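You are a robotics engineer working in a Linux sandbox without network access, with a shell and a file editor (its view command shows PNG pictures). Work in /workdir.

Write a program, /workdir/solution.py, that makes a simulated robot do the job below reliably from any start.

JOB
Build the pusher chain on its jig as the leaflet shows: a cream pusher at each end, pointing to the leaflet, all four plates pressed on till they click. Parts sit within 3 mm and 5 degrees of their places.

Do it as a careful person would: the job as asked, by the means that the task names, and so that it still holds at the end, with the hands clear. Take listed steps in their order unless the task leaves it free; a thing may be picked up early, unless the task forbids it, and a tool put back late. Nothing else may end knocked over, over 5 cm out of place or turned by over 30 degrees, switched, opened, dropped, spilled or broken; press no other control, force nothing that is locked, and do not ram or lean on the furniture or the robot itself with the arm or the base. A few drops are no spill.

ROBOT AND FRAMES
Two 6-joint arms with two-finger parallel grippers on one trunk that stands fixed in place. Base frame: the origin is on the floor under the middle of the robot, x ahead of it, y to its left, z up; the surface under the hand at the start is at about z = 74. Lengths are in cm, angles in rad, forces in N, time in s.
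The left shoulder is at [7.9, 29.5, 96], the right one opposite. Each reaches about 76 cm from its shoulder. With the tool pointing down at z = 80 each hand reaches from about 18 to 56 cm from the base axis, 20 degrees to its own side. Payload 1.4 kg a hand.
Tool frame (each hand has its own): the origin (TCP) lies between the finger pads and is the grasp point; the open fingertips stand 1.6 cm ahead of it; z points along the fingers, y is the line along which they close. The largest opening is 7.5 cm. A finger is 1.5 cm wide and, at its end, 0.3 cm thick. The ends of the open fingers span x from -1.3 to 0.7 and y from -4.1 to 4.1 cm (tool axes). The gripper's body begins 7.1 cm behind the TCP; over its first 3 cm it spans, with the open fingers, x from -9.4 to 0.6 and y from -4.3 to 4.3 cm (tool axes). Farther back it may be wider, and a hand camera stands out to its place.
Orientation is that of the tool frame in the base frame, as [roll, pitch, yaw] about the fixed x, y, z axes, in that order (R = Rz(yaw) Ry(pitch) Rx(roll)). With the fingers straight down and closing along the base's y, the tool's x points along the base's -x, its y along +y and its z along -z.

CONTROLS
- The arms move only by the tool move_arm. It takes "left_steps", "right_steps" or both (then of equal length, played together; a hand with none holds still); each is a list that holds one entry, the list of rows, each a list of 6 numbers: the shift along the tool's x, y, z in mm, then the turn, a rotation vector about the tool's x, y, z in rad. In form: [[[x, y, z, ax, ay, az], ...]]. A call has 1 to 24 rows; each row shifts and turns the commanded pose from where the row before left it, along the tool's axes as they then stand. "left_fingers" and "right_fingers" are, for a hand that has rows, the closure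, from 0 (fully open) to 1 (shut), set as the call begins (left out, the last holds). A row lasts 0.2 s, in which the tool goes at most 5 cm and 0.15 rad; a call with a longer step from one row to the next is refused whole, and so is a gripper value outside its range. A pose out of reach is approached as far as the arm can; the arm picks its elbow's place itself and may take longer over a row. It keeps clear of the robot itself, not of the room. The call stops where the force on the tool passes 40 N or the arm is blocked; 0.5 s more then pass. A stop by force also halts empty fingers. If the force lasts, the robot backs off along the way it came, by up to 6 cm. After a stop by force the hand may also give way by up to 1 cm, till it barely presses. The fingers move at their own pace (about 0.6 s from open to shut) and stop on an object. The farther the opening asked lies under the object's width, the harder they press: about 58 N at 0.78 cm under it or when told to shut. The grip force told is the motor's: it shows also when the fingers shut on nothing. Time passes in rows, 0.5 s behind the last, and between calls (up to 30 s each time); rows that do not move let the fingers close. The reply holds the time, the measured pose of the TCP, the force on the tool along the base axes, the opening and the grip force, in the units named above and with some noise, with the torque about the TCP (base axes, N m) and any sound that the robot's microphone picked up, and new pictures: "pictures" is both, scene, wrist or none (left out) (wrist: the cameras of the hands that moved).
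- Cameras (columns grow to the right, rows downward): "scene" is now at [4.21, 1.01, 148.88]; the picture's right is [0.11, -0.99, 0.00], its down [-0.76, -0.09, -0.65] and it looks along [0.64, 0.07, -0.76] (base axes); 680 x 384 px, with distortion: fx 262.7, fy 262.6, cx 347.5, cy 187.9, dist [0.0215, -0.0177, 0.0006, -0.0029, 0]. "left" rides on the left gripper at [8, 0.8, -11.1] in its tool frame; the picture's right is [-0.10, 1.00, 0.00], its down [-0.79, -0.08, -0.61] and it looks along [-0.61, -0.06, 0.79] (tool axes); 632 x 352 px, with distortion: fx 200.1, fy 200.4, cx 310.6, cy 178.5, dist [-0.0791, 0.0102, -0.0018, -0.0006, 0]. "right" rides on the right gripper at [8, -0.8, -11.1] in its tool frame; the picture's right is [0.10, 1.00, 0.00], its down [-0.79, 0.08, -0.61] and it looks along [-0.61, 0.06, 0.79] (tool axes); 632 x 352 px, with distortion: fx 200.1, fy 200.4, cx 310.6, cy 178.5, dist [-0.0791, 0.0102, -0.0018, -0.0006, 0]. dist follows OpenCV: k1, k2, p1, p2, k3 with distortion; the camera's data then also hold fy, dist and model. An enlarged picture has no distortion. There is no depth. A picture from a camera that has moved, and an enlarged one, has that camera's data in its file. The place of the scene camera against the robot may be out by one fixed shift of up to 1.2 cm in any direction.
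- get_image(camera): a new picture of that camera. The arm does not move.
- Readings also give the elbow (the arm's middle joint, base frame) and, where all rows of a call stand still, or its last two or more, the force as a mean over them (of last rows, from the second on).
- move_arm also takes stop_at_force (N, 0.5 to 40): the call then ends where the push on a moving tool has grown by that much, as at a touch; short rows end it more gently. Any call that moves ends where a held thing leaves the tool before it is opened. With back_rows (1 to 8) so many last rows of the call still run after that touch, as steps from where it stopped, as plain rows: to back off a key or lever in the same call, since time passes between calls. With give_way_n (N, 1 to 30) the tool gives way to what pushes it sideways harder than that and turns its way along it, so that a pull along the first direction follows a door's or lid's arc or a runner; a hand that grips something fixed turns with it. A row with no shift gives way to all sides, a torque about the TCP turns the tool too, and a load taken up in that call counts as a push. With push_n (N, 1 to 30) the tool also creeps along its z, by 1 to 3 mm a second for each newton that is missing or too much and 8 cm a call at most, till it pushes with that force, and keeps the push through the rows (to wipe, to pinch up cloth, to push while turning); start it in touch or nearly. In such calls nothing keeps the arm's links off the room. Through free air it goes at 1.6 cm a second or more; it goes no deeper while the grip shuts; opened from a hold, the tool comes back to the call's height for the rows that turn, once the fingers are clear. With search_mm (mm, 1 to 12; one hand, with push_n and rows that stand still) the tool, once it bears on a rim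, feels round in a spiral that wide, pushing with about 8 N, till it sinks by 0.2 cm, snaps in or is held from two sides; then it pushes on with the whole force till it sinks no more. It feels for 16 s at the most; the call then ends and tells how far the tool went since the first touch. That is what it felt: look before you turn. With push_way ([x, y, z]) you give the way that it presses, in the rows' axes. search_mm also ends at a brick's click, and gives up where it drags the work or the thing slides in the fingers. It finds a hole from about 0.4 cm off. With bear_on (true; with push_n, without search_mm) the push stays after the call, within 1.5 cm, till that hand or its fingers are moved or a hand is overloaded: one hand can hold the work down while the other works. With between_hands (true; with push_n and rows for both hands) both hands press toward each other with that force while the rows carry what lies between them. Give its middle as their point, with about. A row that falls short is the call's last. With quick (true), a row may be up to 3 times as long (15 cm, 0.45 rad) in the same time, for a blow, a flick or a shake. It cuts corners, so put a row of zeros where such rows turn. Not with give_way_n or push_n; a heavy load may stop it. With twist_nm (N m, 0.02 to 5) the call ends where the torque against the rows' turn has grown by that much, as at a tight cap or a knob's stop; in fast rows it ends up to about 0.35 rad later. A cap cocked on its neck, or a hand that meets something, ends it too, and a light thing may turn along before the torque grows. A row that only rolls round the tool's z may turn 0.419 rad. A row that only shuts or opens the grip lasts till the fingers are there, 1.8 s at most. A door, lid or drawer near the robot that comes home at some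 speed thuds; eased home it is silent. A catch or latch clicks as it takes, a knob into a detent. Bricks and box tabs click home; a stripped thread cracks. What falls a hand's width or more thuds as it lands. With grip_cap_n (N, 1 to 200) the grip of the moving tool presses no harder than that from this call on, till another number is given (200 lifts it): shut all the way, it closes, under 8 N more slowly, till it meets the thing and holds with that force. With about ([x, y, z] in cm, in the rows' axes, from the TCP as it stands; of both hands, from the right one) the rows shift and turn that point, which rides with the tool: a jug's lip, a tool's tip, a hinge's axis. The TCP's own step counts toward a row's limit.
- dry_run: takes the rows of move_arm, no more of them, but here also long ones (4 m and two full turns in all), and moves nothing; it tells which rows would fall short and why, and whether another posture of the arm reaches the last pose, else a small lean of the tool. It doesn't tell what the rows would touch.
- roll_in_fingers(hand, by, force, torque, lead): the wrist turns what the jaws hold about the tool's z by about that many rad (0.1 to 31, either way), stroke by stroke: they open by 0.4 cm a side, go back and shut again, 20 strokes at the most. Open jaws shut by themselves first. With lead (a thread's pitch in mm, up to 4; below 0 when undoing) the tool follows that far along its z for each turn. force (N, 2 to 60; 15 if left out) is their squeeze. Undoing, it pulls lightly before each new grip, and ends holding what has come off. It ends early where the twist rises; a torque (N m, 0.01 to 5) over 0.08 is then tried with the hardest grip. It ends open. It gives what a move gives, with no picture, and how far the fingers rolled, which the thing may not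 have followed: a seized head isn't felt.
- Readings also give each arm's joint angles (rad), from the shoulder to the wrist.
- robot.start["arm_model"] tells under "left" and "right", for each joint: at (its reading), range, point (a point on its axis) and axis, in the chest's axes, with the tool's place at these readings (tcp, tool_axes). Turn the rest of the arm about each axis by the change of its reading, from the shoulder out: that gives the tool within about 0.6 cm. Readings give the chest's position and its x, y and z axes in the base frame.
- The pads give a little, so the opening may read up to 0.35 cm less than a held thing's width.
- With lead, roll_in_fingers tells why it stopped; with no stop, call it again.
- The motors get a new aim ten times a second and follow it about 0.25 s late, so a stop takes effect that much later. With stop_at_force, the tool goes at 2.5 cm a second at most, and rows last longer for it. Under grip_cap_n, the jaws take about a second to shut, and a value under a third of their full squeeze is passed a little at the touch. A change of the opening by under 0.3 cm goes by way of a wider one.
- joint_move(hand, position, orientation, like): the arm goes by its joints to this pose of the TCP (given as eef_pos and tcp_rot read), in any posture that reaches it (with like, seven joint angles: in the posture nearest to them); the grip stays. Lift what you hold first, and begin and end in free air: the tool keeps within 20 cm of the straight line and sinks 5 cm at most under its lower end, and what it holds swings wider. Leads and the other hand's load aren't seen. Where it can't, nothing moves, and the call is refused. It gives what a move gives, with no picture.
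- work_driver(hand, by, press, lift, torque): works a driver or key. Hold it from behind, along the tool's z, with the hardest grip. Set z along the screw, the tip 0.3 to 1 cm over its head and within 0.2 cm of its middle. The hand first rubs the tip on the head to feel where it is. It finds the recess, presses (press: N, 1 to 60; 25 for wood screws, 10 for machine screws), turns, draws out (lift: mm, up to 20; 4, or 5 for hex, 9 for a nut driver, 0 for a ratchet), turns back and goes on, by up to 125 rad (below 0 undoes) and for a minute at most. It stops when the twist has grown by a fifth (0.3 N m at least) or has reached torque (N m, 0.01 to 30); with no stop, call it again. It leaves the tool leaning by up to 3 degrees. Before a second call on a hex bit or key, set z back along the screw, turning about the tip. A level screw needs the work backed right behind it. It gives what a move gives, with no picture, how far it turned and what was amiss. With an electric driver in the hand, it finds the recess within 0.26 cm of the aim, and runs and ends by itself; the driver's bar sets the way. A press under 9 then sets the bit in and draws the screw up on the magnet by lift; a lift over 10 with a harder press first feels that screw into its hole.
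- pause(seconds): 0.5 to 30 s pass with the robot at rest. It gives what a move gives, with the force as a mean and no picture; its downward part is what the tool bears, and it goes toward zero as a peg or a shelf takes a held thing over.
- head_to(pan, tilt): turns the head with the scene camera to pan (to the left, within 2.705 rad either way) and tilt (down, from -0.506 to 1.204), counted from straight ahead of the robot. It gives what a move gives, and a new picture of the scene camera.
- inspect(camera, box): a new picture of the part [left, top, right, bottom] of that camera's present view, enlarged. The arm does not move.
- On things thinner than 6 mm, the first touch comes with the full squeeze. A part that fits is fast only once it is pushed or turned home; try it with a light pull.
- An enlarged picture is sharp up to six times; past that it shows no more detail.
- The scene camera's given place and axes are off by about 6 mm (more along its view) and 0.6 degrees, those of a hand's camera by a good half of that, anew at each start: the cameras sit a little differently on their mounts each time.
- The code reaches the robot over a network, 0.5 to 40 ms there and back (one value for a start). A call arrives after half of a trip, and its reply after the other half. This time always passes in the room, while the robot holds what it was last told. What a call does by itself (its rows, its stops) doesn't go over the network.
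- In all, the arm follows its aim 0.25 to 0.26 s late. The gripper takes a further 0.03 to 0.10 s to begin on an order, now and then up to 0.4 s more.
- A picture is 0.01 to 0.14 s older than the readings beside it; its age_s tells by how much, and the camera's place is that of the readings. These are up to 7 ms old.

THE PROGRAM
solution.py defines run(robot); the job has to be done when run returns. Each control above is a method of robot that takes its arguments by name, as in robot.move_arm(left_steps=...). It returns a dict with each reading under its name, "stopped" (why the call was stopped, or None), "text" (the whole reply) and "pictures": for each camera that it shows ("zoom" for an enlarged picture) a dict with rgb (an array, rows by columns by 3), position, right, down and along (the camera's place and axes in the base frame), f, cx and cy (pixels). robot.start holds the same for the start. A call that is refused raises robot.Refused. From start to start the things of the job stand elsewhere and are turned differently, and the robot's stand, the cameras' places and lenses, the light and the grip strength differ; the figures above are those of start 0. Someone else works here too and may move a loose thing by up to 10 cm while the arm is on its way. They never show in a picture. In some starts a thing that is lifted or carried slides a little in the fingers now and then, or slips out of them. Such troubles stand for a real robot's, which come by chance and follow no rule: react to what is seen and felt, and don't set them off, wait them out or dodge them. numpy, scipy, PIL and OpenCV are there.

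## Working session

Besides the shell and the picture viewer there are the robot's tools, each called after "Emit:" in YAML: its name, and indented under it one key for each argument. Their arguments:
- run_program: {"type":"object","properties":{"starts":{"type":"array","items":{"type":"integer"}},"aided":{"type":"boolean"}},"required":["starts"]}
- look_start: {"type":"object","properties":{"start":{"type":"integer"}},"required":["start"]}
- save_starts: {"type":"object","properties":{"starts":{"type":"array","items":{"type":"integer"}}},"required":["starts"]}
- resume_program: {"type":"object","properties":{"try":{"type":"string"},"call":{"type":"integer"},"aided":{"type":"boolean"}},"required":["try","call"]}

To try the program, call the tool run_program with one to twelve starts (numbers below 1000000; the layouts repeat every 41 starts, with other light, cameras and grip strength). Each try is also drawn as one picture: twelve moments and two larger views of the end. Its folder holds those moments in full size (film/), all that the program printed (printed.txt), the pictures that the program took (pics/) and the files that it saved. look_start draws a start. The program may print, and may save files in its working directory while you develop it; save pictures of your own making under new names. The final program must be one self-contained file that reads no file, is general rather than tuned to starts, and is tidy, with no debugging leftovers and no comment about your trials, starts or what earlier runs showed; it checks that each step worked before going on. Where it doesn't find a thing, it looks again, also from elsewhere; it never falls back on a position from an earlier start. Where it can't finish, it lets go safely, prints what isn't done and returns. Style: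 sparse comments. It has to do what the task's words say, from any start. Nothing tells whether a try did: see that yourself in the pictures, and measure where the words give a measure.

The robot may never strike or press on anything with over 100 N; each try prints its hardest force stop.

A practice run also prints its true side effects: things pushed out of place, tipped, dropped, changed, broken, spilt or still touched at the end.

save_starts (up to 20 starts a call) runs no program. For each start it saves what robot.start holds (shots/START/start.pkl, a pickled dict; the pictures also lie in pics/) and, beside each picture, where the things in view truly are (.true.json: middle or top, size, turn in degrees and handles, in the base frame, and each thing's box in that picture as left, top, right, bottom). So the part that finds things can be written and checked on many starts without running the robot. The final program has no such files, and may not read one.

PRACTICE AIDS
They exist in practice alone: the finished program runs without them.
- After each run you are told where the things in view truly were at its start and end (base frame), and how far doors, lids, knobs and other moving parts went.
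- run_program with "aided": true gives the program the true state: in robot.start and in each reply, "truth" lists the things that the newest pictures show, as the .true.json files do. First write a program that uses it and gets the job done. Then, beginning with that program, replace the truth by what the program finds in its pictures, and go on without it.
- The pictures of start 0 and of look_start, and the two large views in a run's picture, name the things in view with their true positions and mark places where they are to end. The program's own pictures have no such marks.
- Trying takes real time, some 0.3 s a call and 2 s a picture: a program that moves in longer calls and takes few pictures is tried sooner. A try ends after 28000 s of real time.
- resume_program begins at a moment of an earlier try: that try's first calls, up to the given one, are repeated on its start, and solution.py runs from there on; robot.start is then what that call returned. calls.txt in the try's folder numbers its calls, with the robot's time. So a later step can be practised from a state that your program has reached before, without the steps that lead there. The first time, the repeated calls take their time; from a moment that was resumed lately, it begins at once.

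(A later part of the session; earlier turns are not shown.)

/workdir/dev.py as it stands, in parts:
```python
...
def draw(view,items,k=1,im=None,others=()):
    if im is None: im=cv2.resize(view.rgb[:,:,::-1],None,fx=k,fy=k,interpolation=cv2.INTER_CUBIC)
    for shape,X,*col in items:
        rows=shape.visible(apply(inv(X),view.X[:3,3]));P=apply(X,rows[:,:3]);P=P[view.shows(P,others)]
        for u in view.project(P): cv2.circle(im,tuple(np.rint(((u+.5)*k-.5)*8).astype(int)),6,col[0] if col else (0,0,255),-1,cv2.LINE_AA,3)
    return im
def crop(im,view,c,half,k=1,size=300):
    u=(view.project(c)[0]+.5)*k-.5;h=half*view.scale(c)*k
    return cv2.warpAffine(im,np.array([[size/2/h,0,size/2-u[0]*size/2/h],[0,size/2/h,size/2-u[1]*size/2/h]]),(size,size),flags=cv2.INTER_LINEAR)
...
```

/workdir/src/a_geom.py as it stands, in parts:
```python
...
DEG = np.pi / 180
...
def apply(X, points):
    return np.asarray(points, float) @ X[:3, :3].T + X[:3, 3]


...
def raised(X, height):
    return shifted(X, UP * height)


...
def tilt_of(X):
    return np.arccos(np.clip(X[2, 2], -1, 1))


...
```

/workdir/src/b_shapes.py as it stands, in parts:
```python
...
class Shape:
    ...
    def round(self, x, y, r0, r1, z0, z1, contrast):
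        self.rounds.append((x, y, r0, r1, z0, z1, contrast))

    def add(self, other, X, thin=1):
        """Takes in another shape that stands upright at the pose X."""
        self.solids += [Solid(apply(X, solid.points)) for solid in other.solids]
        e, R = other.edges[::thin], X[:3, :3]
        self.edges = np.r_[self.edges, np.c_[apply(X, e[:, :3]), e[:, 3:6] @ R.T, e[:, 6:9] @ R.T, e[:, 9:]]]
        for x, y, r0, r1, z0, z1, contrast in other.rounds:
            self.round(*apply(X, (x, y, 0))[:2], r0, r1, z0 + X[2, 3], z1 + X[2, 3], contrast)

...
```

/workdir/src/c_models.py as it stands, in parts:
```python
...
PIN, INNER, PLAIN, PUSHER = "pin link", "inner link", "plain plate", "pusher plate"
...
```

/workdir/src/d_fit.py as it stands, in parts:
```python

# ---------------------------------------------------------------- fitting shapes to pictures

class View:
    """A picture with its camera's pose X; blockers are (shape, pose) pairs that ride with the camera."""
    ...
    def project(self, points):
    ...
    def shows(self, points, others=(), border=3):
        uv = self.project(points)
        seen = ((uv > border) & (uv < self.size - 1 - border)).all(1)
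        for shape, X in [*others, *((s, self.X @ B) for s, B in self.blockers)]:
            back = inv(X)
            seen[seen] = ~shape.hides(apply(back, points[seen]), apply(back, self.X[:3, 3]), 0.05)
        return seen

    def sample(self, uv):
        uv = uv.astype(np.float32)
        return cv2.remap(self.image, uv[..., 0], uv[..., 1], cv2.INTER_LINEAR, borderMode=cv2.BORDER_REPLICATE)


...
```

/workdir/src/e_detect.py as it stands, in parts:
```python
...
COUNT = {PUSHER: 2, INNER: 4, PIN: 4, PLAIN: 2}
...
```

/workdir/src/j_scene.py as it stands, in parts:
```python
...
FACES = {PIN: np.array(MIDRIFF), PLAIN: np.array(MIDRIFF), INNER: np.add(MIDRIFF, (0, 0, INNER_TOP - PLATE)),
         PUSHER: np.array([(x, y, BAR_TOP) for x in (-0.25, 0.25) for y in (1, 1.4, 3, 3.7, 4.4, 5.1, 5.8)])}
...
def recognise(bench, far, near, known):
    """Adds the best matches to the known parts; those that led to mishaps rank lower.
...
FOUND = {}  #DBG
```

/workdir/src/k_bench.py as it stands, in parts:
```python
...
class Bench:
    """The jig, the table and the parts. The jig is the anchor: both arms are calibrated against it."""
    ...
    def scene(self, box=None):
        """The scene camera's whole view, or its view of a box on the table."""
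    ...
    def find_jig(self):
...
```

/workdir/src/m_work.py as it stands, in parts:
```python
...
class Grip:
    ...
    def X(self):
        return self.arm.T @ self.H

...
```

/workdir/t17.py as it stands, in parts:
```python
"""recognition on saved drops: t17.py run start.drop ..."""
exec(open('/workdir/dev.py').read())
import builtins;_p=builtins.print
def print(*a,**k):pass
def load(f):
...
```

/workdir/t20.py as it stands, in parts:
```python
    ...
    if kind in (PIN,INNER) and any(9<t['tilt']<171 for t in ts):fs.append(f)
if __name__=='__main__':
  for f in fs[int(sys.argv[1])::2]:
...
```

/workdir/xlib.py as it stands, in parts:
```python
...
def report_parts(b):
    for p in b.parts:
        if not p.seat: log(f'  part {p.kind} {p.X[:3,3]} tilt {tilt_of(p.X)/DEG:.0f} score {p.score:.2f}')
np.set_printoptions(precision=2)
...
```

View /tmp/m.png

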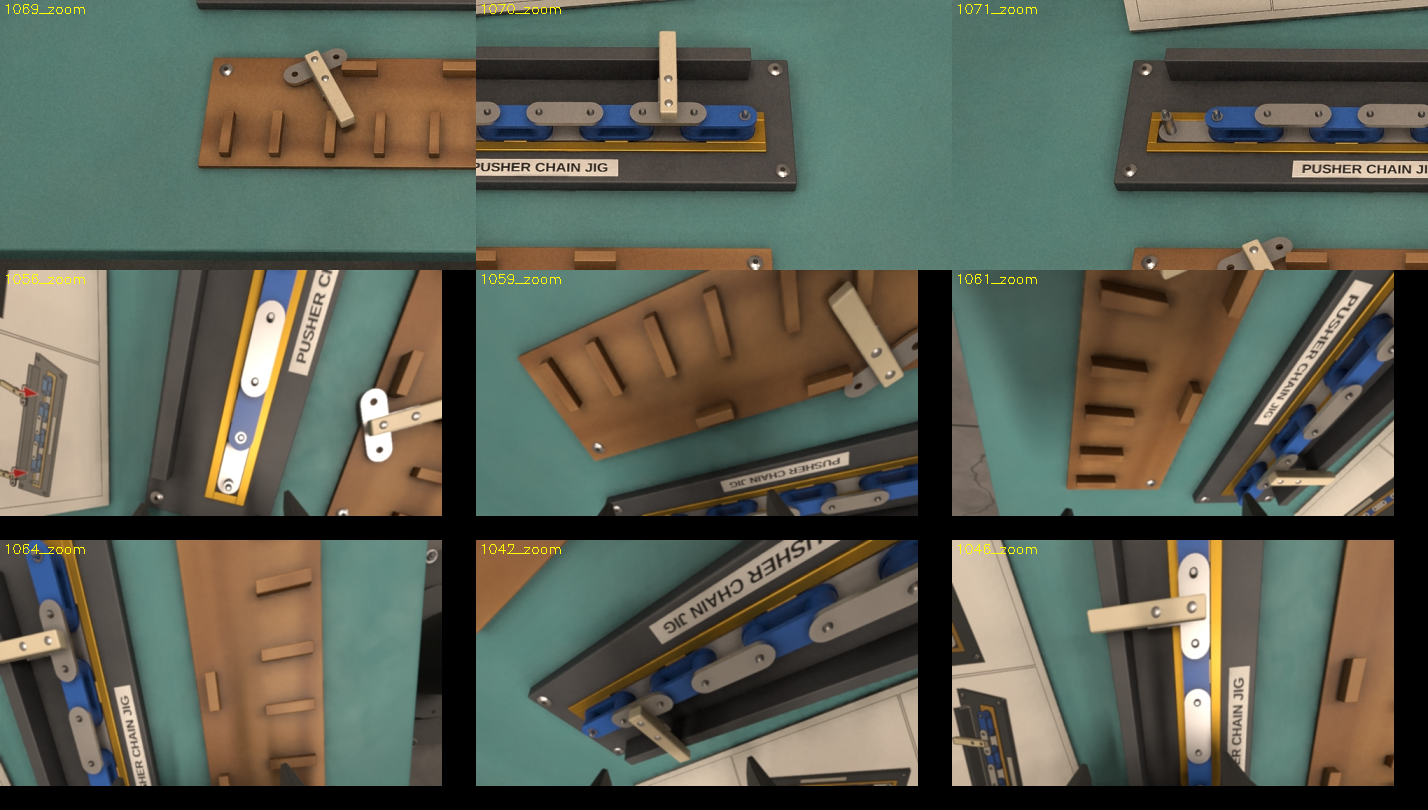

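```bash
cd /workdir && cat > t25.py <<'EOF'
"""replay of the scene survey from a run's saved pictures: t25.py run start firstTile"""
exec(open('/workdir/dev.py').read())
import json,builtins
from PIL import Image
_p=builtins.print
def pic(d,n,k='zoom'):
    p=json.load(open(f'{d}/pics/{n:03d}_{k}.json'));p['rgb']=np.array(Image.open(f'{d}/pics/{n:03d}_{k}.png').convert('RGB'));return p
def replay(d):
    b=Bench.__new__(Bench);b.parts=[];b.mishaps=[];b.rise=0;b.arms=[]
    n=min(int(os.path.basename(f).split('_')[0]) for f in glob.glob(d+'/pics/*_scene.png') if '000_' not in f)
    class R:
        k=n
        def head_to(s,**k):return {'pictures':{'scene':pic(d,n,'scene')}}
        def inspect(s,**k):
            s.k+=1
            return {'pictures':{'zoom':pic(d,s.k)}}
    b.robot=R();b.find_jig();return b
def tiles_of(b,first=None):
    if first:b.robot.k=first-1
    x,y=b.jig[:2,3]
    boxes = [(x + a, x + b_, y + c, y + d) for a, b_ in ((-27, -4), (-11, 12)) for c, d in ((-30, 2), (-6, 26))]
    boxes += [(x + a, x + b_, y + c, y + d) for a, b_ in ((-27, 2), (-5, 26)) for c, d in ((-61, -23), (19, 57))]
    boxes += [(x + 5, x + 26, y - 30, y + 26)]
    return [(b.scene(box),box) for box in boxes]
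def log(*a,**k):pass
if __name__=='__main__':
    d=f'runs/{sys.argv[1]}_start{sys.argv[2]}';b=replay(d);_p(b.jig[:3,3],b.rise)
    tiles=tiles_of(b,int(sys.argv[3]) if len(sys.argv)>3 else None)
    keep=dict(COUNT);COUNT.update({k:0 for k in COUNT if k!=PUSHER})
    parts=recognise(b,tiles[:2],[],[])
    ims=[]
    for p in sorted(FOUND[PUSHER],key=lambda p:-p.score)[:6]:
        _p(p.X[:3,3],f'tilt {tilt_of(p.X)/DEG:.0f} score {p.score:.2f}',np.array(p.dbg))
        v=tiles[int(p.X[1,3]>b.jig[1,3]-2)][0];ims.append(crop(draw(v,[(p.shape,p.X)],3),v,p.middle,6,3,450))
    cv2.imwrite('/tmp/m.png',np.vstack([np.hstack((ims+[ims[0]*0]*6)[i:i+3]) for i in (0,3)]))
EOF
python t25.py 026 133 1068; sed -n 1,200p src/c_models.py
```

```text
[52.818  7.053 74.   ] 0.9461842219126737
   pusher plate [] next 0.26
[41.493  1.753 76.688] tilt 43 score 0.26 [0.284 0.328 1.    0.89 ]
[46.154  1.929 75.411] tilt 32 score 0.26 [0.268 0.377 1.    1.   ]
[46.144  5.752 75.433] tilt 32 score 0.25 [0.259 0.365 1.    1.   ]
[46.237  3.015 75.334] tilt 25 score 0.24 [0.249 0.362 1.    0.978]
[46.177 11.124 75.563] tilt 18 score 0.23 [0.248 0.345 1.    0.967]
[42.518 -9.683 75.546] tilt 36 score 0.18 [0.237 0.146 1.    1.   ]


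# ---------------------------------------------------------------- the jig and the parts
# Jig frame: origin on the table amid the four pockets, x toward the fixed pin, y toward the leaflet.
# Part frame: origin amid the underside, x along the link, a pusher's bar along y.

PITCH, HALF, PLATE, RADIUS = 3.6, 1.8, 0.3, 0.9
POCKETS = (-10.8, -3.6, 3.6, 10.8)
FIXED_PIN = 16.2
FLOOR, FRAME = 1.2, 1.455
SHOULDER, PIN_TOP, INNER_TOP, BAR_TOP = 2.15, 2.81, 1.79, 1.28
BASE, RACK = (-16.249, 19.846, -4.182, 6.645), (-14.229, 17.828, -18.542, -9.064)
RIBS = (-12.5, -8.7, -4.5, -0.7, 3.5, 7.3, 11.4, 15.3)


def add_pin(shape, x, z=0.0, edges=True):
    shape.body(circle(x, 0, 0.39, 12), z + PLATE, z + SHOULDER)
    shape.body(circle(x, 0, 0.248, 10), z + SHOULDER, z + 2.52)
    if edges:
        shape.round(x, 0, 0.39, 0.39, z + 0.4, z + SHOULDER - 0.05, ANY)
        shape.round(x, 0, 0.248, 0.248, z + SHOULDER + 0.03, z + 2.42, ANY)
        shape.round(x, 0, 0.248, 0.133, z + 2.42, z + PIN_TOP, ANY)
        shape.loop(circle(x, 0, 0.39), z + SHOULDER, ANY, step=0.12)
        shape.loop(circle(x, 0, 0.133), z + PIN_TOP, ANY, step=0.09)
        shape.loop(circle(x, 0, 0.393), z + PLATE, ANY, step=0.12)


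def fixture_shape():
    shape = Shape(0.3)
    shape.body(rect(*BASE), 0, FLOOR)
    shape.loop(rect(*BASE), FLOOR, NEUTRAL, rim=True, step=1.0)
    shape.body(rect(-13.2, 16.8, 4.8, 5.8), FLOOR, 3.6)
    walls = [-14.258, *(x + s * 2.743 for x in POCKETS for s in (-1, 1)), 17.85]
    for a, b in zip(walls[::2], walls[1::2]):
        shape.body(rect(a, b, -0.931, 0.931), FLOOR, FRAME)
    shape.body(rect(walls[0], walls[-1], 0.931, 1.743), FLOOR, FRAME)
    shape.body(rect(walls[0], walls[-1], -1.743, -0.931), FLOOR, FRAME)
    shape.loop(rect(walls[0], walls[-1], -1.743, 1.743), FRAME, WARM, rim=True)
    for x in POCKETS:
        shape.loop(rect(x - 2.743, x + 2.743, -0.931, 0.931), FRAME, WARM, hole=True, rim=True, step=0.15)
    add_pin(shape, FIXED_PIN, FLOOR, edges=False)
    shape.loop(rect(-3.779, 7.374, -3.775, -2.21), 1.236, BRIGHT)
    for x, y in itertools.product((-15.275, 18.876), (-3.192, 5.713)):
        shape.loop(circle(x, y, 0.55), 1.261, BRIGHT, step=0.2)
    shape.body(rect(*RACK), 0, 0.557)
    shape.loop(rect(*RACK), 0.557, WARM, rim=True, step=0.6)
    shape.foot(rect(*RACK), 0, WARM)
    for x in (-13.084, 16.651):
        shape.loop(circle(x, -10.233, 0.55), 0.618, ANY, step=0.3)
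    for x in RIBS:
        shape.body(rect(x, x + 0.8, -17.65, -14.15), 0.557, 1.6)
    for x in (-3.6, 4.4):
        shape.body(rect(x, x + 2.75, -10.65, -9.9), 0.557, 1.9)
    return shape


def plate_shape(holes=True):
    shape = Shape(0.15)
    shape.body(stadium(HALF, RADIUS, 6), 0, PLATE)
    shape.loop(stadium(HALF, RADIUS), PLATE, ANY)
    shape.foot(stadium(HALF, RADIUS), 0, FAINT, step=0.25)
    for x in (-HALF, HALF) if holes else ():
        shape.loop(circle(x, 0, 0.25), PLATE, ANY, hole=True, step=0.1)
    return shape


def pin_link_shape():
    shape = plate_shape(holes=False)
    shape.reversible(PLATE)
    for x in (-HALF, HALF):
        add_pin(shape, x)
    return shape


def inner_link_shape():
    shape = Shape(0.15)
    shape.body(stadium(HALF, RADIUS, 6), 0, PLATE)
    shape.body(stadium(HALF, RADIUS, 6), INNER_TOP - PLATE, INNER_TOP)
    shape.loop(stadium(HALF, RADIUS), INNER_TOP, ANY)
    shape.foot(stadium(HALF, RADIUS), 0, BLUE)
    for x in (-HALF, HALF):
        shape.loop(circle(x, 0, 0.405), INNER_TOP, BRIGHT, hole=True, step=0.1)
        shape.body(circle(x, 0, 0.77, 12), PLATE, INNER_TOP - PLATE)
        shape.round(x, 0, 0.77, 0.77, 0.35, INNER_TOP - 0.35, BLUE)
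    shape.reversible(INNER_TOP)
    return shape


def pusher_shape():
    shape = plate_shape()
    shape.body(rect(-0.6, 0.6, -0.7, 6.51), PLATE, BAR_TOP)
    shape.body(rect(-0.7, 0.7, 0.5, 2.9), 0, PLATE)
    shape.loop(rect(-0.6, 0.6, -0.7, 6.51), BAR_TOP, BRIGHT, step=0.2)
    for y in (0.097, 2.209):
        shape.loop(circle(0, y, 0.3), BAR_TOP, ANY, step=0.12)
    return shape


FIXTURE = fixture_shape()
PIN, INNER, PLAIN, PUSHER = "pin link", "inner link", "plain plate", "pusher plate"
ON_ITS_SIDE = {kind: pose(R=rx(roll * DEG)) @ pose((0, RADIUS, 0)) for kind, roll in ((PIN, 103), (INNER, 90))}
SHAPES = {PIN: pin_link_shape(), INNER: inner_link_shape(), PLAIN: plate_shape(), PUSHER: pusher_shape()}
```

View /tmp/m.png

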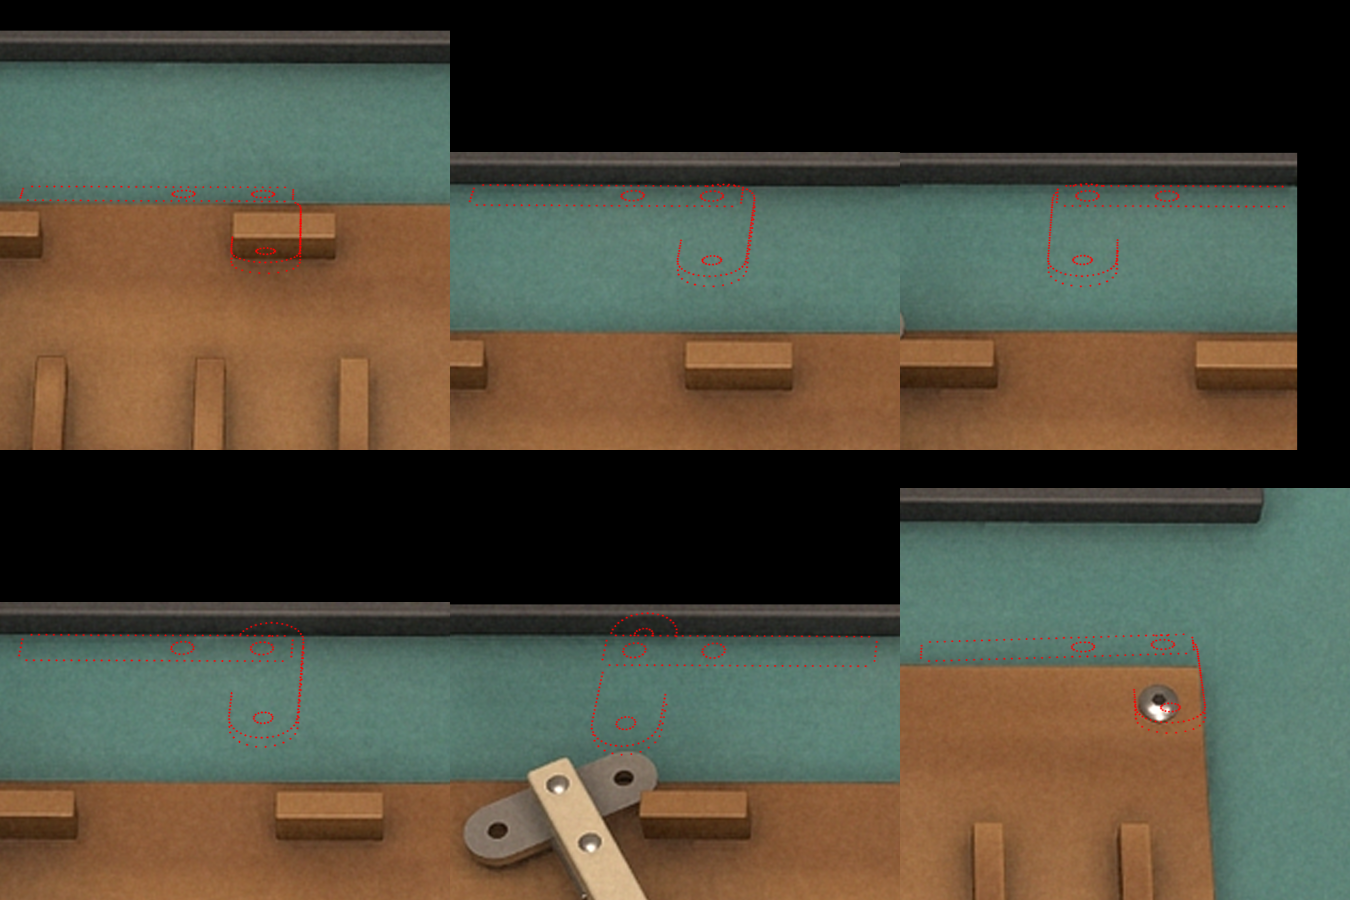

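```bash
cd /workdir && ls shots | tr '\n' ' '; ls -d runs/0{19,2[0-9]}_start* | wc -l; python - <<'EOF'
from PIL import Image
import numpy as np
a=np.array(Image.open('/workdir/runs/026_start133/pics/1069_zoom.png').convert('RGB')).astype(float)
print(a.shape)
for name,(u,v) in dict(bar=(340,105),plate=(298,75),rack=(260,100),table=(100,100)).items():
    c=a[int(v/.7)-1:int(v/.7)+2,int(u/.7)-1:int(u/.7)+2].mean((0,1));h=c/c.sum();print(name,c.round(),h.round(3),np.linalg.norm(h-1/3).round(3))
EOF
cat shots/$(ls shots | head -1)/pics/000_scene.true.json | head -40; grep -n "face_share" src/*.py | cut -c1-80
```

```text
0 1 10 11 12 13 14 15 16 17 18 19 2 3 4 5 6 7 8 9 90
(385, 680, 3)
bar [211. 181. 141.] [0.396 0.34  0.264] 0.094
plate [104.  88.  74.] [0.391 0.331 0.278] 0.08
rack [154. 105.  65.] [0.476 0.324 0.2  ] 0.195
table [ 91. 124. 113.] [0.276 0.378 0.346] 0.073
{"time_s": 0.0, "things": [{"name": "pin link", "centre": [31.7, 25.1, 75.4], "size": [5.3, 1.8, 2.8], "yaw": 135.0, "tilt": 0, "foot_top_z": [74.0, 76.8], "box": [266, 268, 283, 283]}, {"name": "inner link", "centre": [47.7, -40.1, 74.9], "size": [5.2, 1.8, 1.8], "yaw": 69.0, "tilt": 0, "foot_top_z": [74.0, 75.8], "box": [485, 240, 506, 253]}, {"name": "pin link", "centre": [46.0, 16.8, 75.4], "size": [5.3, 1.8, 2.8], "yaw": 84.0, "tilt": 0, "foot_top_z": [74.0, 76.8], "box": [304, 229, 321, 239]}, {"name": "inner link", "centre": [44.2, -21.2, 74.9], "size": [5.2, 1.8, 1.8], "yaw": -47.0, "tilt": 0, "foot_top_z": [74.0, 75.8], "box": [427, 243, 441, 258]}, {"name": "pin link", "centre": [38.1, 37.5, 75.4], "size": [5.3, 1.8, 2.8], "yaw": -14.0, "tilt": 0, "foot_top_z": [74.0, 76.8], "box": [234, 243, 248, 260]}, {"name": "inner link", "centre": [54.1, -23.8, 74.9], "size": [5.2, 1.8, 1.8], "yaw": 153.0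, "tilt": 0, "foot_top_z": [74.0, 75.8], "box": [434, 216, 444, 232]}, {"name": "pin link", "centre": [62.4, 34.4, 75.4], "size": [5.3, 1.8, 2.8], "yaw": -69.0, "tilt": 0, "foot_top_z": [74.0, 76.8]}, {"name": "inner link", "centre": [32.9, -39.9, 74.9], "size": [5.2, 1.8, 1.8], "yaw": -83.0, "tilt": 0, "foot_top_z": [74.0, 75.8], "box": [497, 291, 520, 300]}, {"name": "pusher plate", "centre": [39.3, 4.0, 76.3], "size": [5.2, 7.4, 1.3], "yaw": -90.0, "tilt": 0, "foot_top_z": [75.6, 76.9], "box": [340, 243, 359, 269]}, {"name": "plain plate", "centre": [32.1, 6.8, 74.2], "size": [5.2, 1.8, 0.3], "yaw": 69.0, "tilt": 0, "foot_top_z": [74.0, 74.3], "box": [330, 275, 347, 287]}, {"name": "plain plate", "centre": [45.8, -10.8, 75.1], "size": [5.2, 1.8, 0.3], "yaw": 177.0, "tilt": 7, "foot_top_z": [74.6, 75.5], "box": [397, 234, 403, 251]}, {"name": "pusher plate", "centre": [37.5, -8.5, 76.2], "size": [5.2, 7.4, 1.3], "yaw": 21.0, "tilt": 4, "foot_top_z": [75.2, 77.2], "box": [380, 255, 407, 272]}]}src/j_scene.py:82:def face_share(view, kind, X, others=()):
src/j_scene.py:101:    face = face_share(view, kind, found.X, others) + lenience
src/j_scene.py:128:    guesses = [X for X in berths if within(box, X) and face_s
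src/j_scene.py:131:                  if worth > 0.27 and bench.table.under(X[:3,
src/j_scene.py:138:            part.dbg = found.score, found.ends, face_share(vi
src/k_bench.py:182:        log(f"locate {part.kind} {np.array([f.score for f in 
```

```bash
cd /workdir && ls -d runs/0*_start* | awk -F_ '{print $1}' | sort | uniq -c | tr '\n' ' '; cat > t26.py <<'EOF'
"""colour statistics of the scene camera over runs"""
exec(open('/workdir/t25.py').read().split("if __name__")[0])
def print(*a,**k):pass
def colour(view,P):
    P=P[view.shows(P)]
    return view.sample(view.project(P)[None])[0] if len(P) else np.ones((1,3))
hue=lambda c:(c/c.sum())
ds=[d for r in ('019','025','026','024','023','022','021','020') for d in sorted(glob.glob(f'runs/{r}_start*'))]
seen=set();todo=[]
for d in ds:
    s=d.split('start')[1]
    if s not in seen:seen.add(s);todo.append(d)
out=[]
old=face_share
def face_share(view,kind,X,others=()):return 1.0 if kind==PUSHER else old(view,kind,X,others)
for d in todo[int(sys.argv[1])::2]:
    try:
        b=replay(d);tiles=tiles_of(b)
    except Exception as e:_p(d,'skip',e);continue
    COUNT.update({INNER:0,PIN:0})
    parts=recognise(b,tiles[:2],[],[])
    v=View(pic(d,b.robot.k-9));v.X=raised(v.X,b.rise)
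    label=colour(v,apply(b.jig,[(x,y,1.236) for x in np.linspace(-3.5,7,40) for y in np.linspace(-3.6,-2.4,8)]));label=np.percentile(label,75,axis=0)
    base=np.median(colour(v,apply(b.jig,[(x,y,1.2) for x in np.linspace(-13,17,40) for y in (2.4,3,3.6)])),0)
    table=np.median(colour(v,apply(b.jig,[(x,y,0) for x in np.linspace(-13,17,40) for y in (-7,-6)])),0)
    rack=np.median(colour(v,apply(b.jig,[(x,y,.55) for x in np.linspace(-12,15,40) for y in (-12,-13)])),0)
    row=dict(d=d,label=label,base=base,table=table,rack=rack,bar=[],steel=[])
    for p in parts:
        if p.score>.7:
            vv=max((t[0] for t in tiles[:2]),key=lambda t:t.shows(apply(p.X,FACES[p.kind])).sum())
            row['bar' if p.kind==PUSHER else 'steel'].append(np.median(colour(vv,apply(p.X,FACES[p.kind])),0))
    out.append(row);pickle.dump(out,open(f'/tmp/col{sys.argv[1]}.pkl','wb'))
EOF
(timeout 550 python t26.py 0 & timeout 550 python t26.py 1; wait); python - <<'EOF'
import pickle,numpy as np
np.set_printoptions(precision=3,suppress=True,linewidth=200)
rows=sum((pickle.load(open(f'/tmp/col{i}.pkl','rb')) for i in (0,1)),[])
h=lambda c:c/c.sum();dev=lambda c:np.linalg.norm(h(c)-1/3)
for r in rows:
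    print(r['d'][5:],'lab',r['label'].round(),'dev %.3f'%dev(r['label']),'| bar',*['%.3f/%.3f/%.3f'%(dev(c),dev(c/r['label']),dev(c/r['base'])) for c in r['bar'][:1]],'| steel',*['%.3f/%.3f/%.3f'%(dev(c),dev(c/r['label']),dev(c/r['base'])) for c in r['steel'][:1]],'| table %.3f/%.3f rack %.3f/%.3f'%(dev(r['table']),dev(r['table']/r['label']),dev(r['rack']),dev(r['rack']/r['label'])))
EOF
```

```text
      1 runs/002       1 runs/003       1 runs/004       1 runs/005       1 runs/006       2 runs/007      12 runs/008       1 runs/009       2 runs/010       2 runs/011       2 runs/012       4 runs/013       3 runs/014       3 runs/015      12 runs/016      12 runs/017      12 runs/018      12 runs/019       6 runs/020      12 runs/021      12 runs/022      12 runs/023      12 runs/024      12 runs/025      12 runs/026 019_start20 lab [233. 231. 229.] dev 0.004 | bar 0.041/0.037/0.056 | steel 0.002/0.003/0.017 | table 0.104/0.107 rack 0.143/0.139
019_start22 lab [223. 223. 212.] dev 0.013 | bar | steel 0.004/0.017/0.012 | table 0.110/0.116 rack 0.134/0.125
019_start24 lab [218. 218. 214.] dev 0.005 | bar 0.037/0.032/0.054 | steel 0.008/0.003/0.026 | table 0.115/0.118 rack 0.145/0.141
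019_start26 lab [232. 235. 231.] dev 0.005 | bar 0.042/0.039/0.062 | steel 0.009/0.010/0.015 | table 0.120/0.120 rack 0.134/0.133
019_start28 lab [215. 214. 204.] dev 0.013 | bar 0.053/0.041/0.063 | steel 0.006/0.008/0.016 | table 0.110/0.117 rack 0.142/0.131
019_start30 lab [239. 237. 230.] dev 0.009 | bar 0.054/0.045/0.061 | steel 0.004/0.006/0.012 | table 0.105/0.111 rack 0.140/0.132
025_start125 lab [217. 210. 196.] dev 0.024 | bar 0.065/0.042/0.057 | steel 0.023/0.003/0.014 | table 0.097/0.112 rack 0.166/0.145
025_start129 lab [226. 217. 201.] dev 0.028 | bar 0.073/0.046/0.055 | steel 0.033/0.006/0.014 | table 0.085/0.102 rack 0.174/0.149
025_start134 lab [197. 187. 167.] dev 0.040 | bar | steel 0.007/0.035/0.007 | table 0.108/0.134 rack 0.169/0.133
025_start136 lab [204. 211. 203.] dev 0.010 | bar 0.045/0.040/0.064 | steel 0.010/0.006/0.019 | table 0.125/0.123 rack 0.147/0.146
025_start141 lab [237. 224. 212.] dev 0.026 | bar 0.000/0.026/0.013 | steel 0.029/0.005/0.017 | table 0.093/0.111 rack 0.170/0.146
025_start150 lab [243. 238. 229.] dev 0.014 | bar 0.050/0.036/0.051 | steel 0.014/0.003/0.015 | table 0.100/0.110 rack 0.150/0.137
026_start123 lab [253. 253. 253.] dev 0.000 | bar 0.000/0.000/0.003 | steel 0.001/0.000/0.002 | table 0.097/0.098 rack 0.153/0.153
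026_start127 lab [212. 208. 199.] dev 0.014 | bar 0.052/0.038/0.058 | steel 0.013/0.002/0.019 | table 0.108/0.117 rack 0.141/0.129
026_start130 lab [226. 227. 218.] dev 0.010 | bar 0.049/0.040/0.063 | steel 0.003/0.011/0.014 | table 0.111/0.115 rack 0.140/0.133
026_start133 lab [249. 230. 205.] dev 0.045 | bar 0.092/0.048/0.057 | steel 0.058/0.013/0.022 | table 0.077/0.105 rack 0.193/0.152
026_start18 lab [241. 241. 236.] dev 0.005 | bar 0.000/0.005/0.010 | steel 0.002/0.003/0.012 | table 0.110/0.112 rack 0.144/0.140
026_start6 lab [247. 242. 225.] dev 0.022 | bar 0.065/0.044/0.052 | steel 0.027/0.006/0.015 | table 0.090/0.101 rack 0.168/0.150
024_start1 lab [235. 236. 229.] dev 0.008 | bar 0.050/0.043/0.058 | steel 0.006/0.002/0.014 | table 0.108/0.111 rack 0.141/0.136
024_start109 lab [198. 200. 194.] dev 0.007 | bar 0.035/0.029/0.055 | steel 0.009/0.012/0.016 | table 0.117/0.119 rack 0.133/0.129
024_start3 lab [251. 251. 241.] dev 0.011 | bar 0.065/0.055/0.059 | steel 0.020/0.010/0.014 | table 0.100/0.104 rack 0.158/0.150
024_start68 lab [228. 229. 230.] dev 0.002 | bar 0.015/0.017/0.048 | steel 0.019/0.017/0.017 | table 0.123/0.121 rack 0.117/0.119
023_start4 lab [231. 239. 239.] dev 0.009 | bar 0.037/0.043/0.055 | steel 0.009/0.001/0.013 | table 0.116/0.109 rack 0.125/0.133
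023_start64 lab [253. 251. 252.] dev 0.002 | bar 0.031/0.030/0.059 | steel 0.012/0.013/0.018 | table 0.115/0.117 rack 0.120/0.119
023_start71 lab [238. 243. 239.] dev 0.005 | bar 0.040/0.039/0.061 | steel 0.013/0.012/0.012 | table 0.120/0.118 rack 0.128/0.130
022_start16 lab [224. 217. 203.] dev 0.024 | bar 0.065/0.043/0.060 | steel 0.020/0.003/0.015 | table 0.100/0.114 rack 0.164/0.143
019_start21 lab [250. 245. 234.] dev 0.016 | bar 0.068/0.053/0.052 | steel 0.036/0.021/0.019 | table 0.083/0.092 rack 0.166/0.153
019_start23 lab [249. 244. 235.] dev 0.013 | bar 0.055/0.042/0.059 | steel 0.000/0.013/0.005 | table 0.096/0.105 rack 0.154/0.142
019_start25 lab [232. 236. 242.] dev 0.011 | bar 0.018/0.028/0.059 | steel 0.024/0.014/0.019 | table 0.128/0.120 rack 0.115/0.125
019_start27 lab [252. 251. 238.] dev 0.015 | bar 0.040/0.026/0.033 | steel 0.019/0.007/0.013 | table 0.094/0.100 rack 0.151/0.140
019_start29 lab [242. 244. 242.] dev 0.002 | bar 0.023/0.022/0.041 | steel 0.003/0.002/0.022 | table 0.115/0.115 rack 0.138/0.138
019_start47 lab [220. 226. 226.] dev 0.008 | bar 0.033/0.038/0.062 | steel 0.014/0.007/0.019 | table 0.119/0.112 rack 0.132/0.139
025_start126 lab [231. 228. 223.] dev 0.008 | bar 0.050/0.042/0.062 | steel 0.004/0.007/0.015 | table 0.111/0.117 rack 0.148/0.141
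025_start132 lab [239. 239. 240.] dev 0.002 | bar 0.034/0.035/0.063 | steel 0.015/0.013/0.017 | table 0.120/0.119 rack 0.126/0.127
025_start135 lab [231. 229. 217.] dev 0.017 | bar 0.049/0.033/0.061 | steel 0.001/0.016/0.014 | table 0.110/0.119 rack 0.151/0.137
025_start137 lab [253. 246. 239.] dev 0.014 | bar 0.057/0.044/0.059 | steel 0.014/0.008/0.013 | table 0.100/0.111 rack 0.154/0.141
025_start142 lab [233. 232. 238.] dev 0.007 | bar 0.029/0.035/0.061 | steel 0.017/0.010/0.017 | table 0.121/0.118 rack 0.128/0.133
025_start153 lab [243. 244. 234.] dev 0.010 | bar 0.049/0.040/0.048 | steel 0.010/0.000/0.009 | table 0.100/0.103 rack 0.139/0.132
026_start124 lab [239. 232. 226.] dev 0.013 | bar 0.060/0.047/0.054 | steel 0.017/0.004/0.012 | table 0.095/0.104 rack 0.154/0.142
026_start128 lab [191. 198. 200.] dev 0.011 | bar 0.029/0.035/0.065 | steel 0.025/0.015/0.017 | table 0.130/0.121 rack 0.114/0.124
026_start131 lab [237. 238. 231.] dev 0.007 | bar 0.045/0.039/0.058 | steel 0.003/0.008/0.012 | table 0.113/0.115 rack 0.141/0.136
026_start170 lab [224. 213. 197.] dev 0.030 | bar 0.075/0.045/0.057 | steel 0.035/0.005/0.017 | table 0.088/0.108 rack 0.177/0.150
026_start2 lab [253. 252. 244.] dev 0.009 | bar 0.054/0.045/0.054 | steel 0.015/0.007/0.015 | table 0.102/0.106 rack 0.156/0.149
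024_start0 lab [226. 221. 212.] dev 0.015 | bar 0.056/0.041/0.060 | steel 0.009/0.007/0.013 | table 0.106/0.117 rack 0.156/0.142
024_start10 lab [246. 247. 246.] dev 0.001 | bar 0.044/0.044/0.061 | steel 0.004/0.004/0.021 | table 0.108/0.108 rack 0.139/0.139
024_start14 lab [227. 224. 212.] dev 0.016 | bar 0.061/0.046/0.051 | steel 0.023/0.006/0.012 | table 0.095/0.103 rack 0.160/0.147
024_start5 lab [223. 219. 205.] dev 0.020 | bar 0.060/0.041/0.057 | steel 0.014/0.005/0.011 | table 0.100/0.111 rack 0.151/0.134
024_start8 lab [226. 218. 202.] dev 0.027 | bar 0.064/0.038/0.058 | steel 0.018/0.010/0.011 | table 0.101/0.118 rack 0.169/0.145
023_start62 lab [242. 238. 229.] dev 0.013 | bar 0.054/0.042/0.059 | steel 0.012/0.002/0.017 | table 0.103/0.111 rack 0.153/0.142
023_start7 lab [248. 243. 236.] dev 0.012 | bar 0.054/0.043/0.057 | steel 0.008/0.004/0.011 | table 0.097/0.105 rack 0.145/0.134
022_start15 lab [238. 233. 227.] dev 0.011 | bar 0.053/0.042/0.057 | steel 0.015/0.004/0.018 | table 0.101/0.109 rack 0.155/0.144
021_start17 lab [207. 226. 231.] dev 0.027 | bar 0.019/0.036/0.062 | steel 0.036/0.012/0.016 | table 0.140/0.119 rack 0.103/0.128
```

```bash
cd /workdir && head -3 runs/019_start22/log.txt | cut -c1-200; head -3 runs/025_start134/log.txt | cut -c1-200; grep -h "^   pusher plate" runs/025_start*/log.txt runs/026_start*/log.txt | awk '{print}' | grep -o "pusher plate \[[^]]*\] next [0-9.]*" | sort | uniq -c | sort -k4 | head -70; python - <<'EOF'
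import pickle,numpy as np
np.set_printoptions(precision=3,suppress=True,linewidth=200)
rows=sum((pickle.load(open(f'/tmp/col{i}.pkl','rb')) for i in (0,1)),[])
B=np.array([r['base']/r['base'].mean() for r in rows]);print(B.mean(0),B.std(0),B.min(0),B.max(0))
print(np.median([r['base']/r['label']/(r['base']/r['label']).mean() for r in rows],0), np.sort([r['base'].mean() for r in rows]))
EOF
```

```text
   pusher plate [0.92 0.89] next 0.45
   inner link [0.83 0.81 0.77 0.71] next 0.16
   pin link [0.82 0.8  0.78 0.7 ] next 0.37
   pusher plate [0.94 0.91] next 0.49
   inner link [0.9  0.88 0.83 0.76] next 0
   pin link [0.86 0.76 0.7  0.68] next 0.28
      1 pusher plate [0.84 0.86] next 0.62
      2 pusher plate [0.84] next 0
      1 pusher plate [0.84] next 0.07
      1 pusher plate [0.84] next 0.14
      1 pusher plate [0.84] next 0.15
      1 pusher plate [0.84] next 0.17
      1 pusher plate [0.84] next 0.19
      1 pusher plate [0.84] next 0.26
      1 pusher plate [0.84] next 0.33
      1 pusher plate [0.84] next 0.41
      7 pusher plate [0.84] next 0.44
      1 pusher plate [0.84] next 0.45
      3 pusher plate [0.84] next 0.46
      4 pusher plate [0.84] next 0.47
      1 pusher plate [0.84] next 0.48
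      1 pusher plate [0.84] next 0.5
      1 pusher plate [0.84] next 0.55
      4 pusher plate [0.9  0.87] next 0.46
      2 pusher plate [0.9  0.87] next 0.47
      1 pusher plate [0.91 0.9 ] next 0.42
      3 pusher plate [0.91 0.9 ] next 0.44
      3 pusher plate [0.91 0.9 ] next 0.45
      2 pusher plate [0.91 0.9 ] next 0.46
      1 pusher plate [0.91 0.91] next 0.44
      1 pusher plate [0.91 0.91] next 0.5
      1 pusher plate [0.91 0.91] next 0.51
      1 pusher plate [0.92 0.85] next 0.44
      1 pusher plate [0.92 0.85] next 0.45
      2 pusher plate [0.92 0.86] next 0.47
      2 pusher plate [0.92 0.89] next 0.43
      7 pusher plate [0.92 0.89] next 0.52
      4 pusher plate [0.92 0.89] next 0.53
      2 pusher plate [0.92 0.89] next 0.55
      3 pusher plate [0.92 0.89] next 0.56
      1 pusher plate [0.92 0.9 ] next 0.44
      2 pusher plate [0.92 0.9 ] next 0.45
      4 pusher plate [0.92 0.9 ] next 0.52
      3 pusher plate [0.92 0.9 ] next 0.55
      5 pusher plate [0.92 0.9 ] next 0.56
      2 pusher plate [0.92 0.9 ] next 0.57
      3 pusher plate [0.93 0.89] next 0.45
      1 pusher plate [0.93 0.9 ] next 0.44
      1 pusher plate [0.93 0.9 ] next 0.45
      1 pusher plate [0.93 0.9 ] next 0.53
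      1 pusher plate [0.93 0.9 ] next 0.55
      1 pusher plate [0.93 0.9 ] next 0.57
      4 pusher plate [0.93 0.91] next 0.44
      2 pusher plate [0.93 0.91] next 0.45
      1 pusher plate [0.93 0.91] next 0.46
      1 pusher plate [0.93 0.92] next 0.44
      1 pusher plate [0.93 0.92] next 0.45
      2 pusher plate [0.93 0.92] next 0.46
      2 pusher plate [0.93 0.93] next 0.44
      3 pusher plate [0.93 0.93] next 0.45
      2 pusher plate [0.93 0.93] next 0.46
      1 pusher plate [0.93 0.93] next 0.48
      2 pusher plate [0.93 0.93] next 0.5
      1 pusher plate [0.94 0.87] next 0.46
      1 pusher plate [0.94 0.88] next 0.48
      2 pusher plate [0.94 0.91] next 0.45
      1 pusher plate [0.94 0.91] next 0.47
      1 pusher plate [0.94 0.91] next 0.48
      2 pusher plate [0.94 0.91] next 0.49
      1 pusher plate [0.94 0.91] next 0.5
      3 pusher plate [0.94 0.92] next 0.43
      3 pusher plate [0.94 0.92] next 0.44
      2 pusher plate [0.94 0.92] next 0.45
      1 pusher plate [0.94 0.92] next 0.46
      2 pusher plate [0.94 0.92] next 0.47
      1 pusher plate [0.94 0.92] next 0.52
[0.981 1.001 1.018] [0.037 0.009 0.038] [0.886 0.98  0.925] [1.08  1.021 1.105]
[0.964 0.993 1.042] [ 60.308  62.128  64.518  64.575  64.885  65.178  65.25   66.607  66.655  67.973  68.916  70.707  70.731  71.145  71.293  71.469  71.712  71.852  71.858  72.008  72.504  74.394  74.444  74.994
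  75.107  75.313  76.593  76.612  77.034  77.715  77.763  77.837  78.117  78.33   79.265  79.431  79.782  79.795  80.385  80.657  81.513  81.824  81.904  82.039  82.55   83.42   84.201  84.515
  86.137  89.135  92.424 116.036]
```

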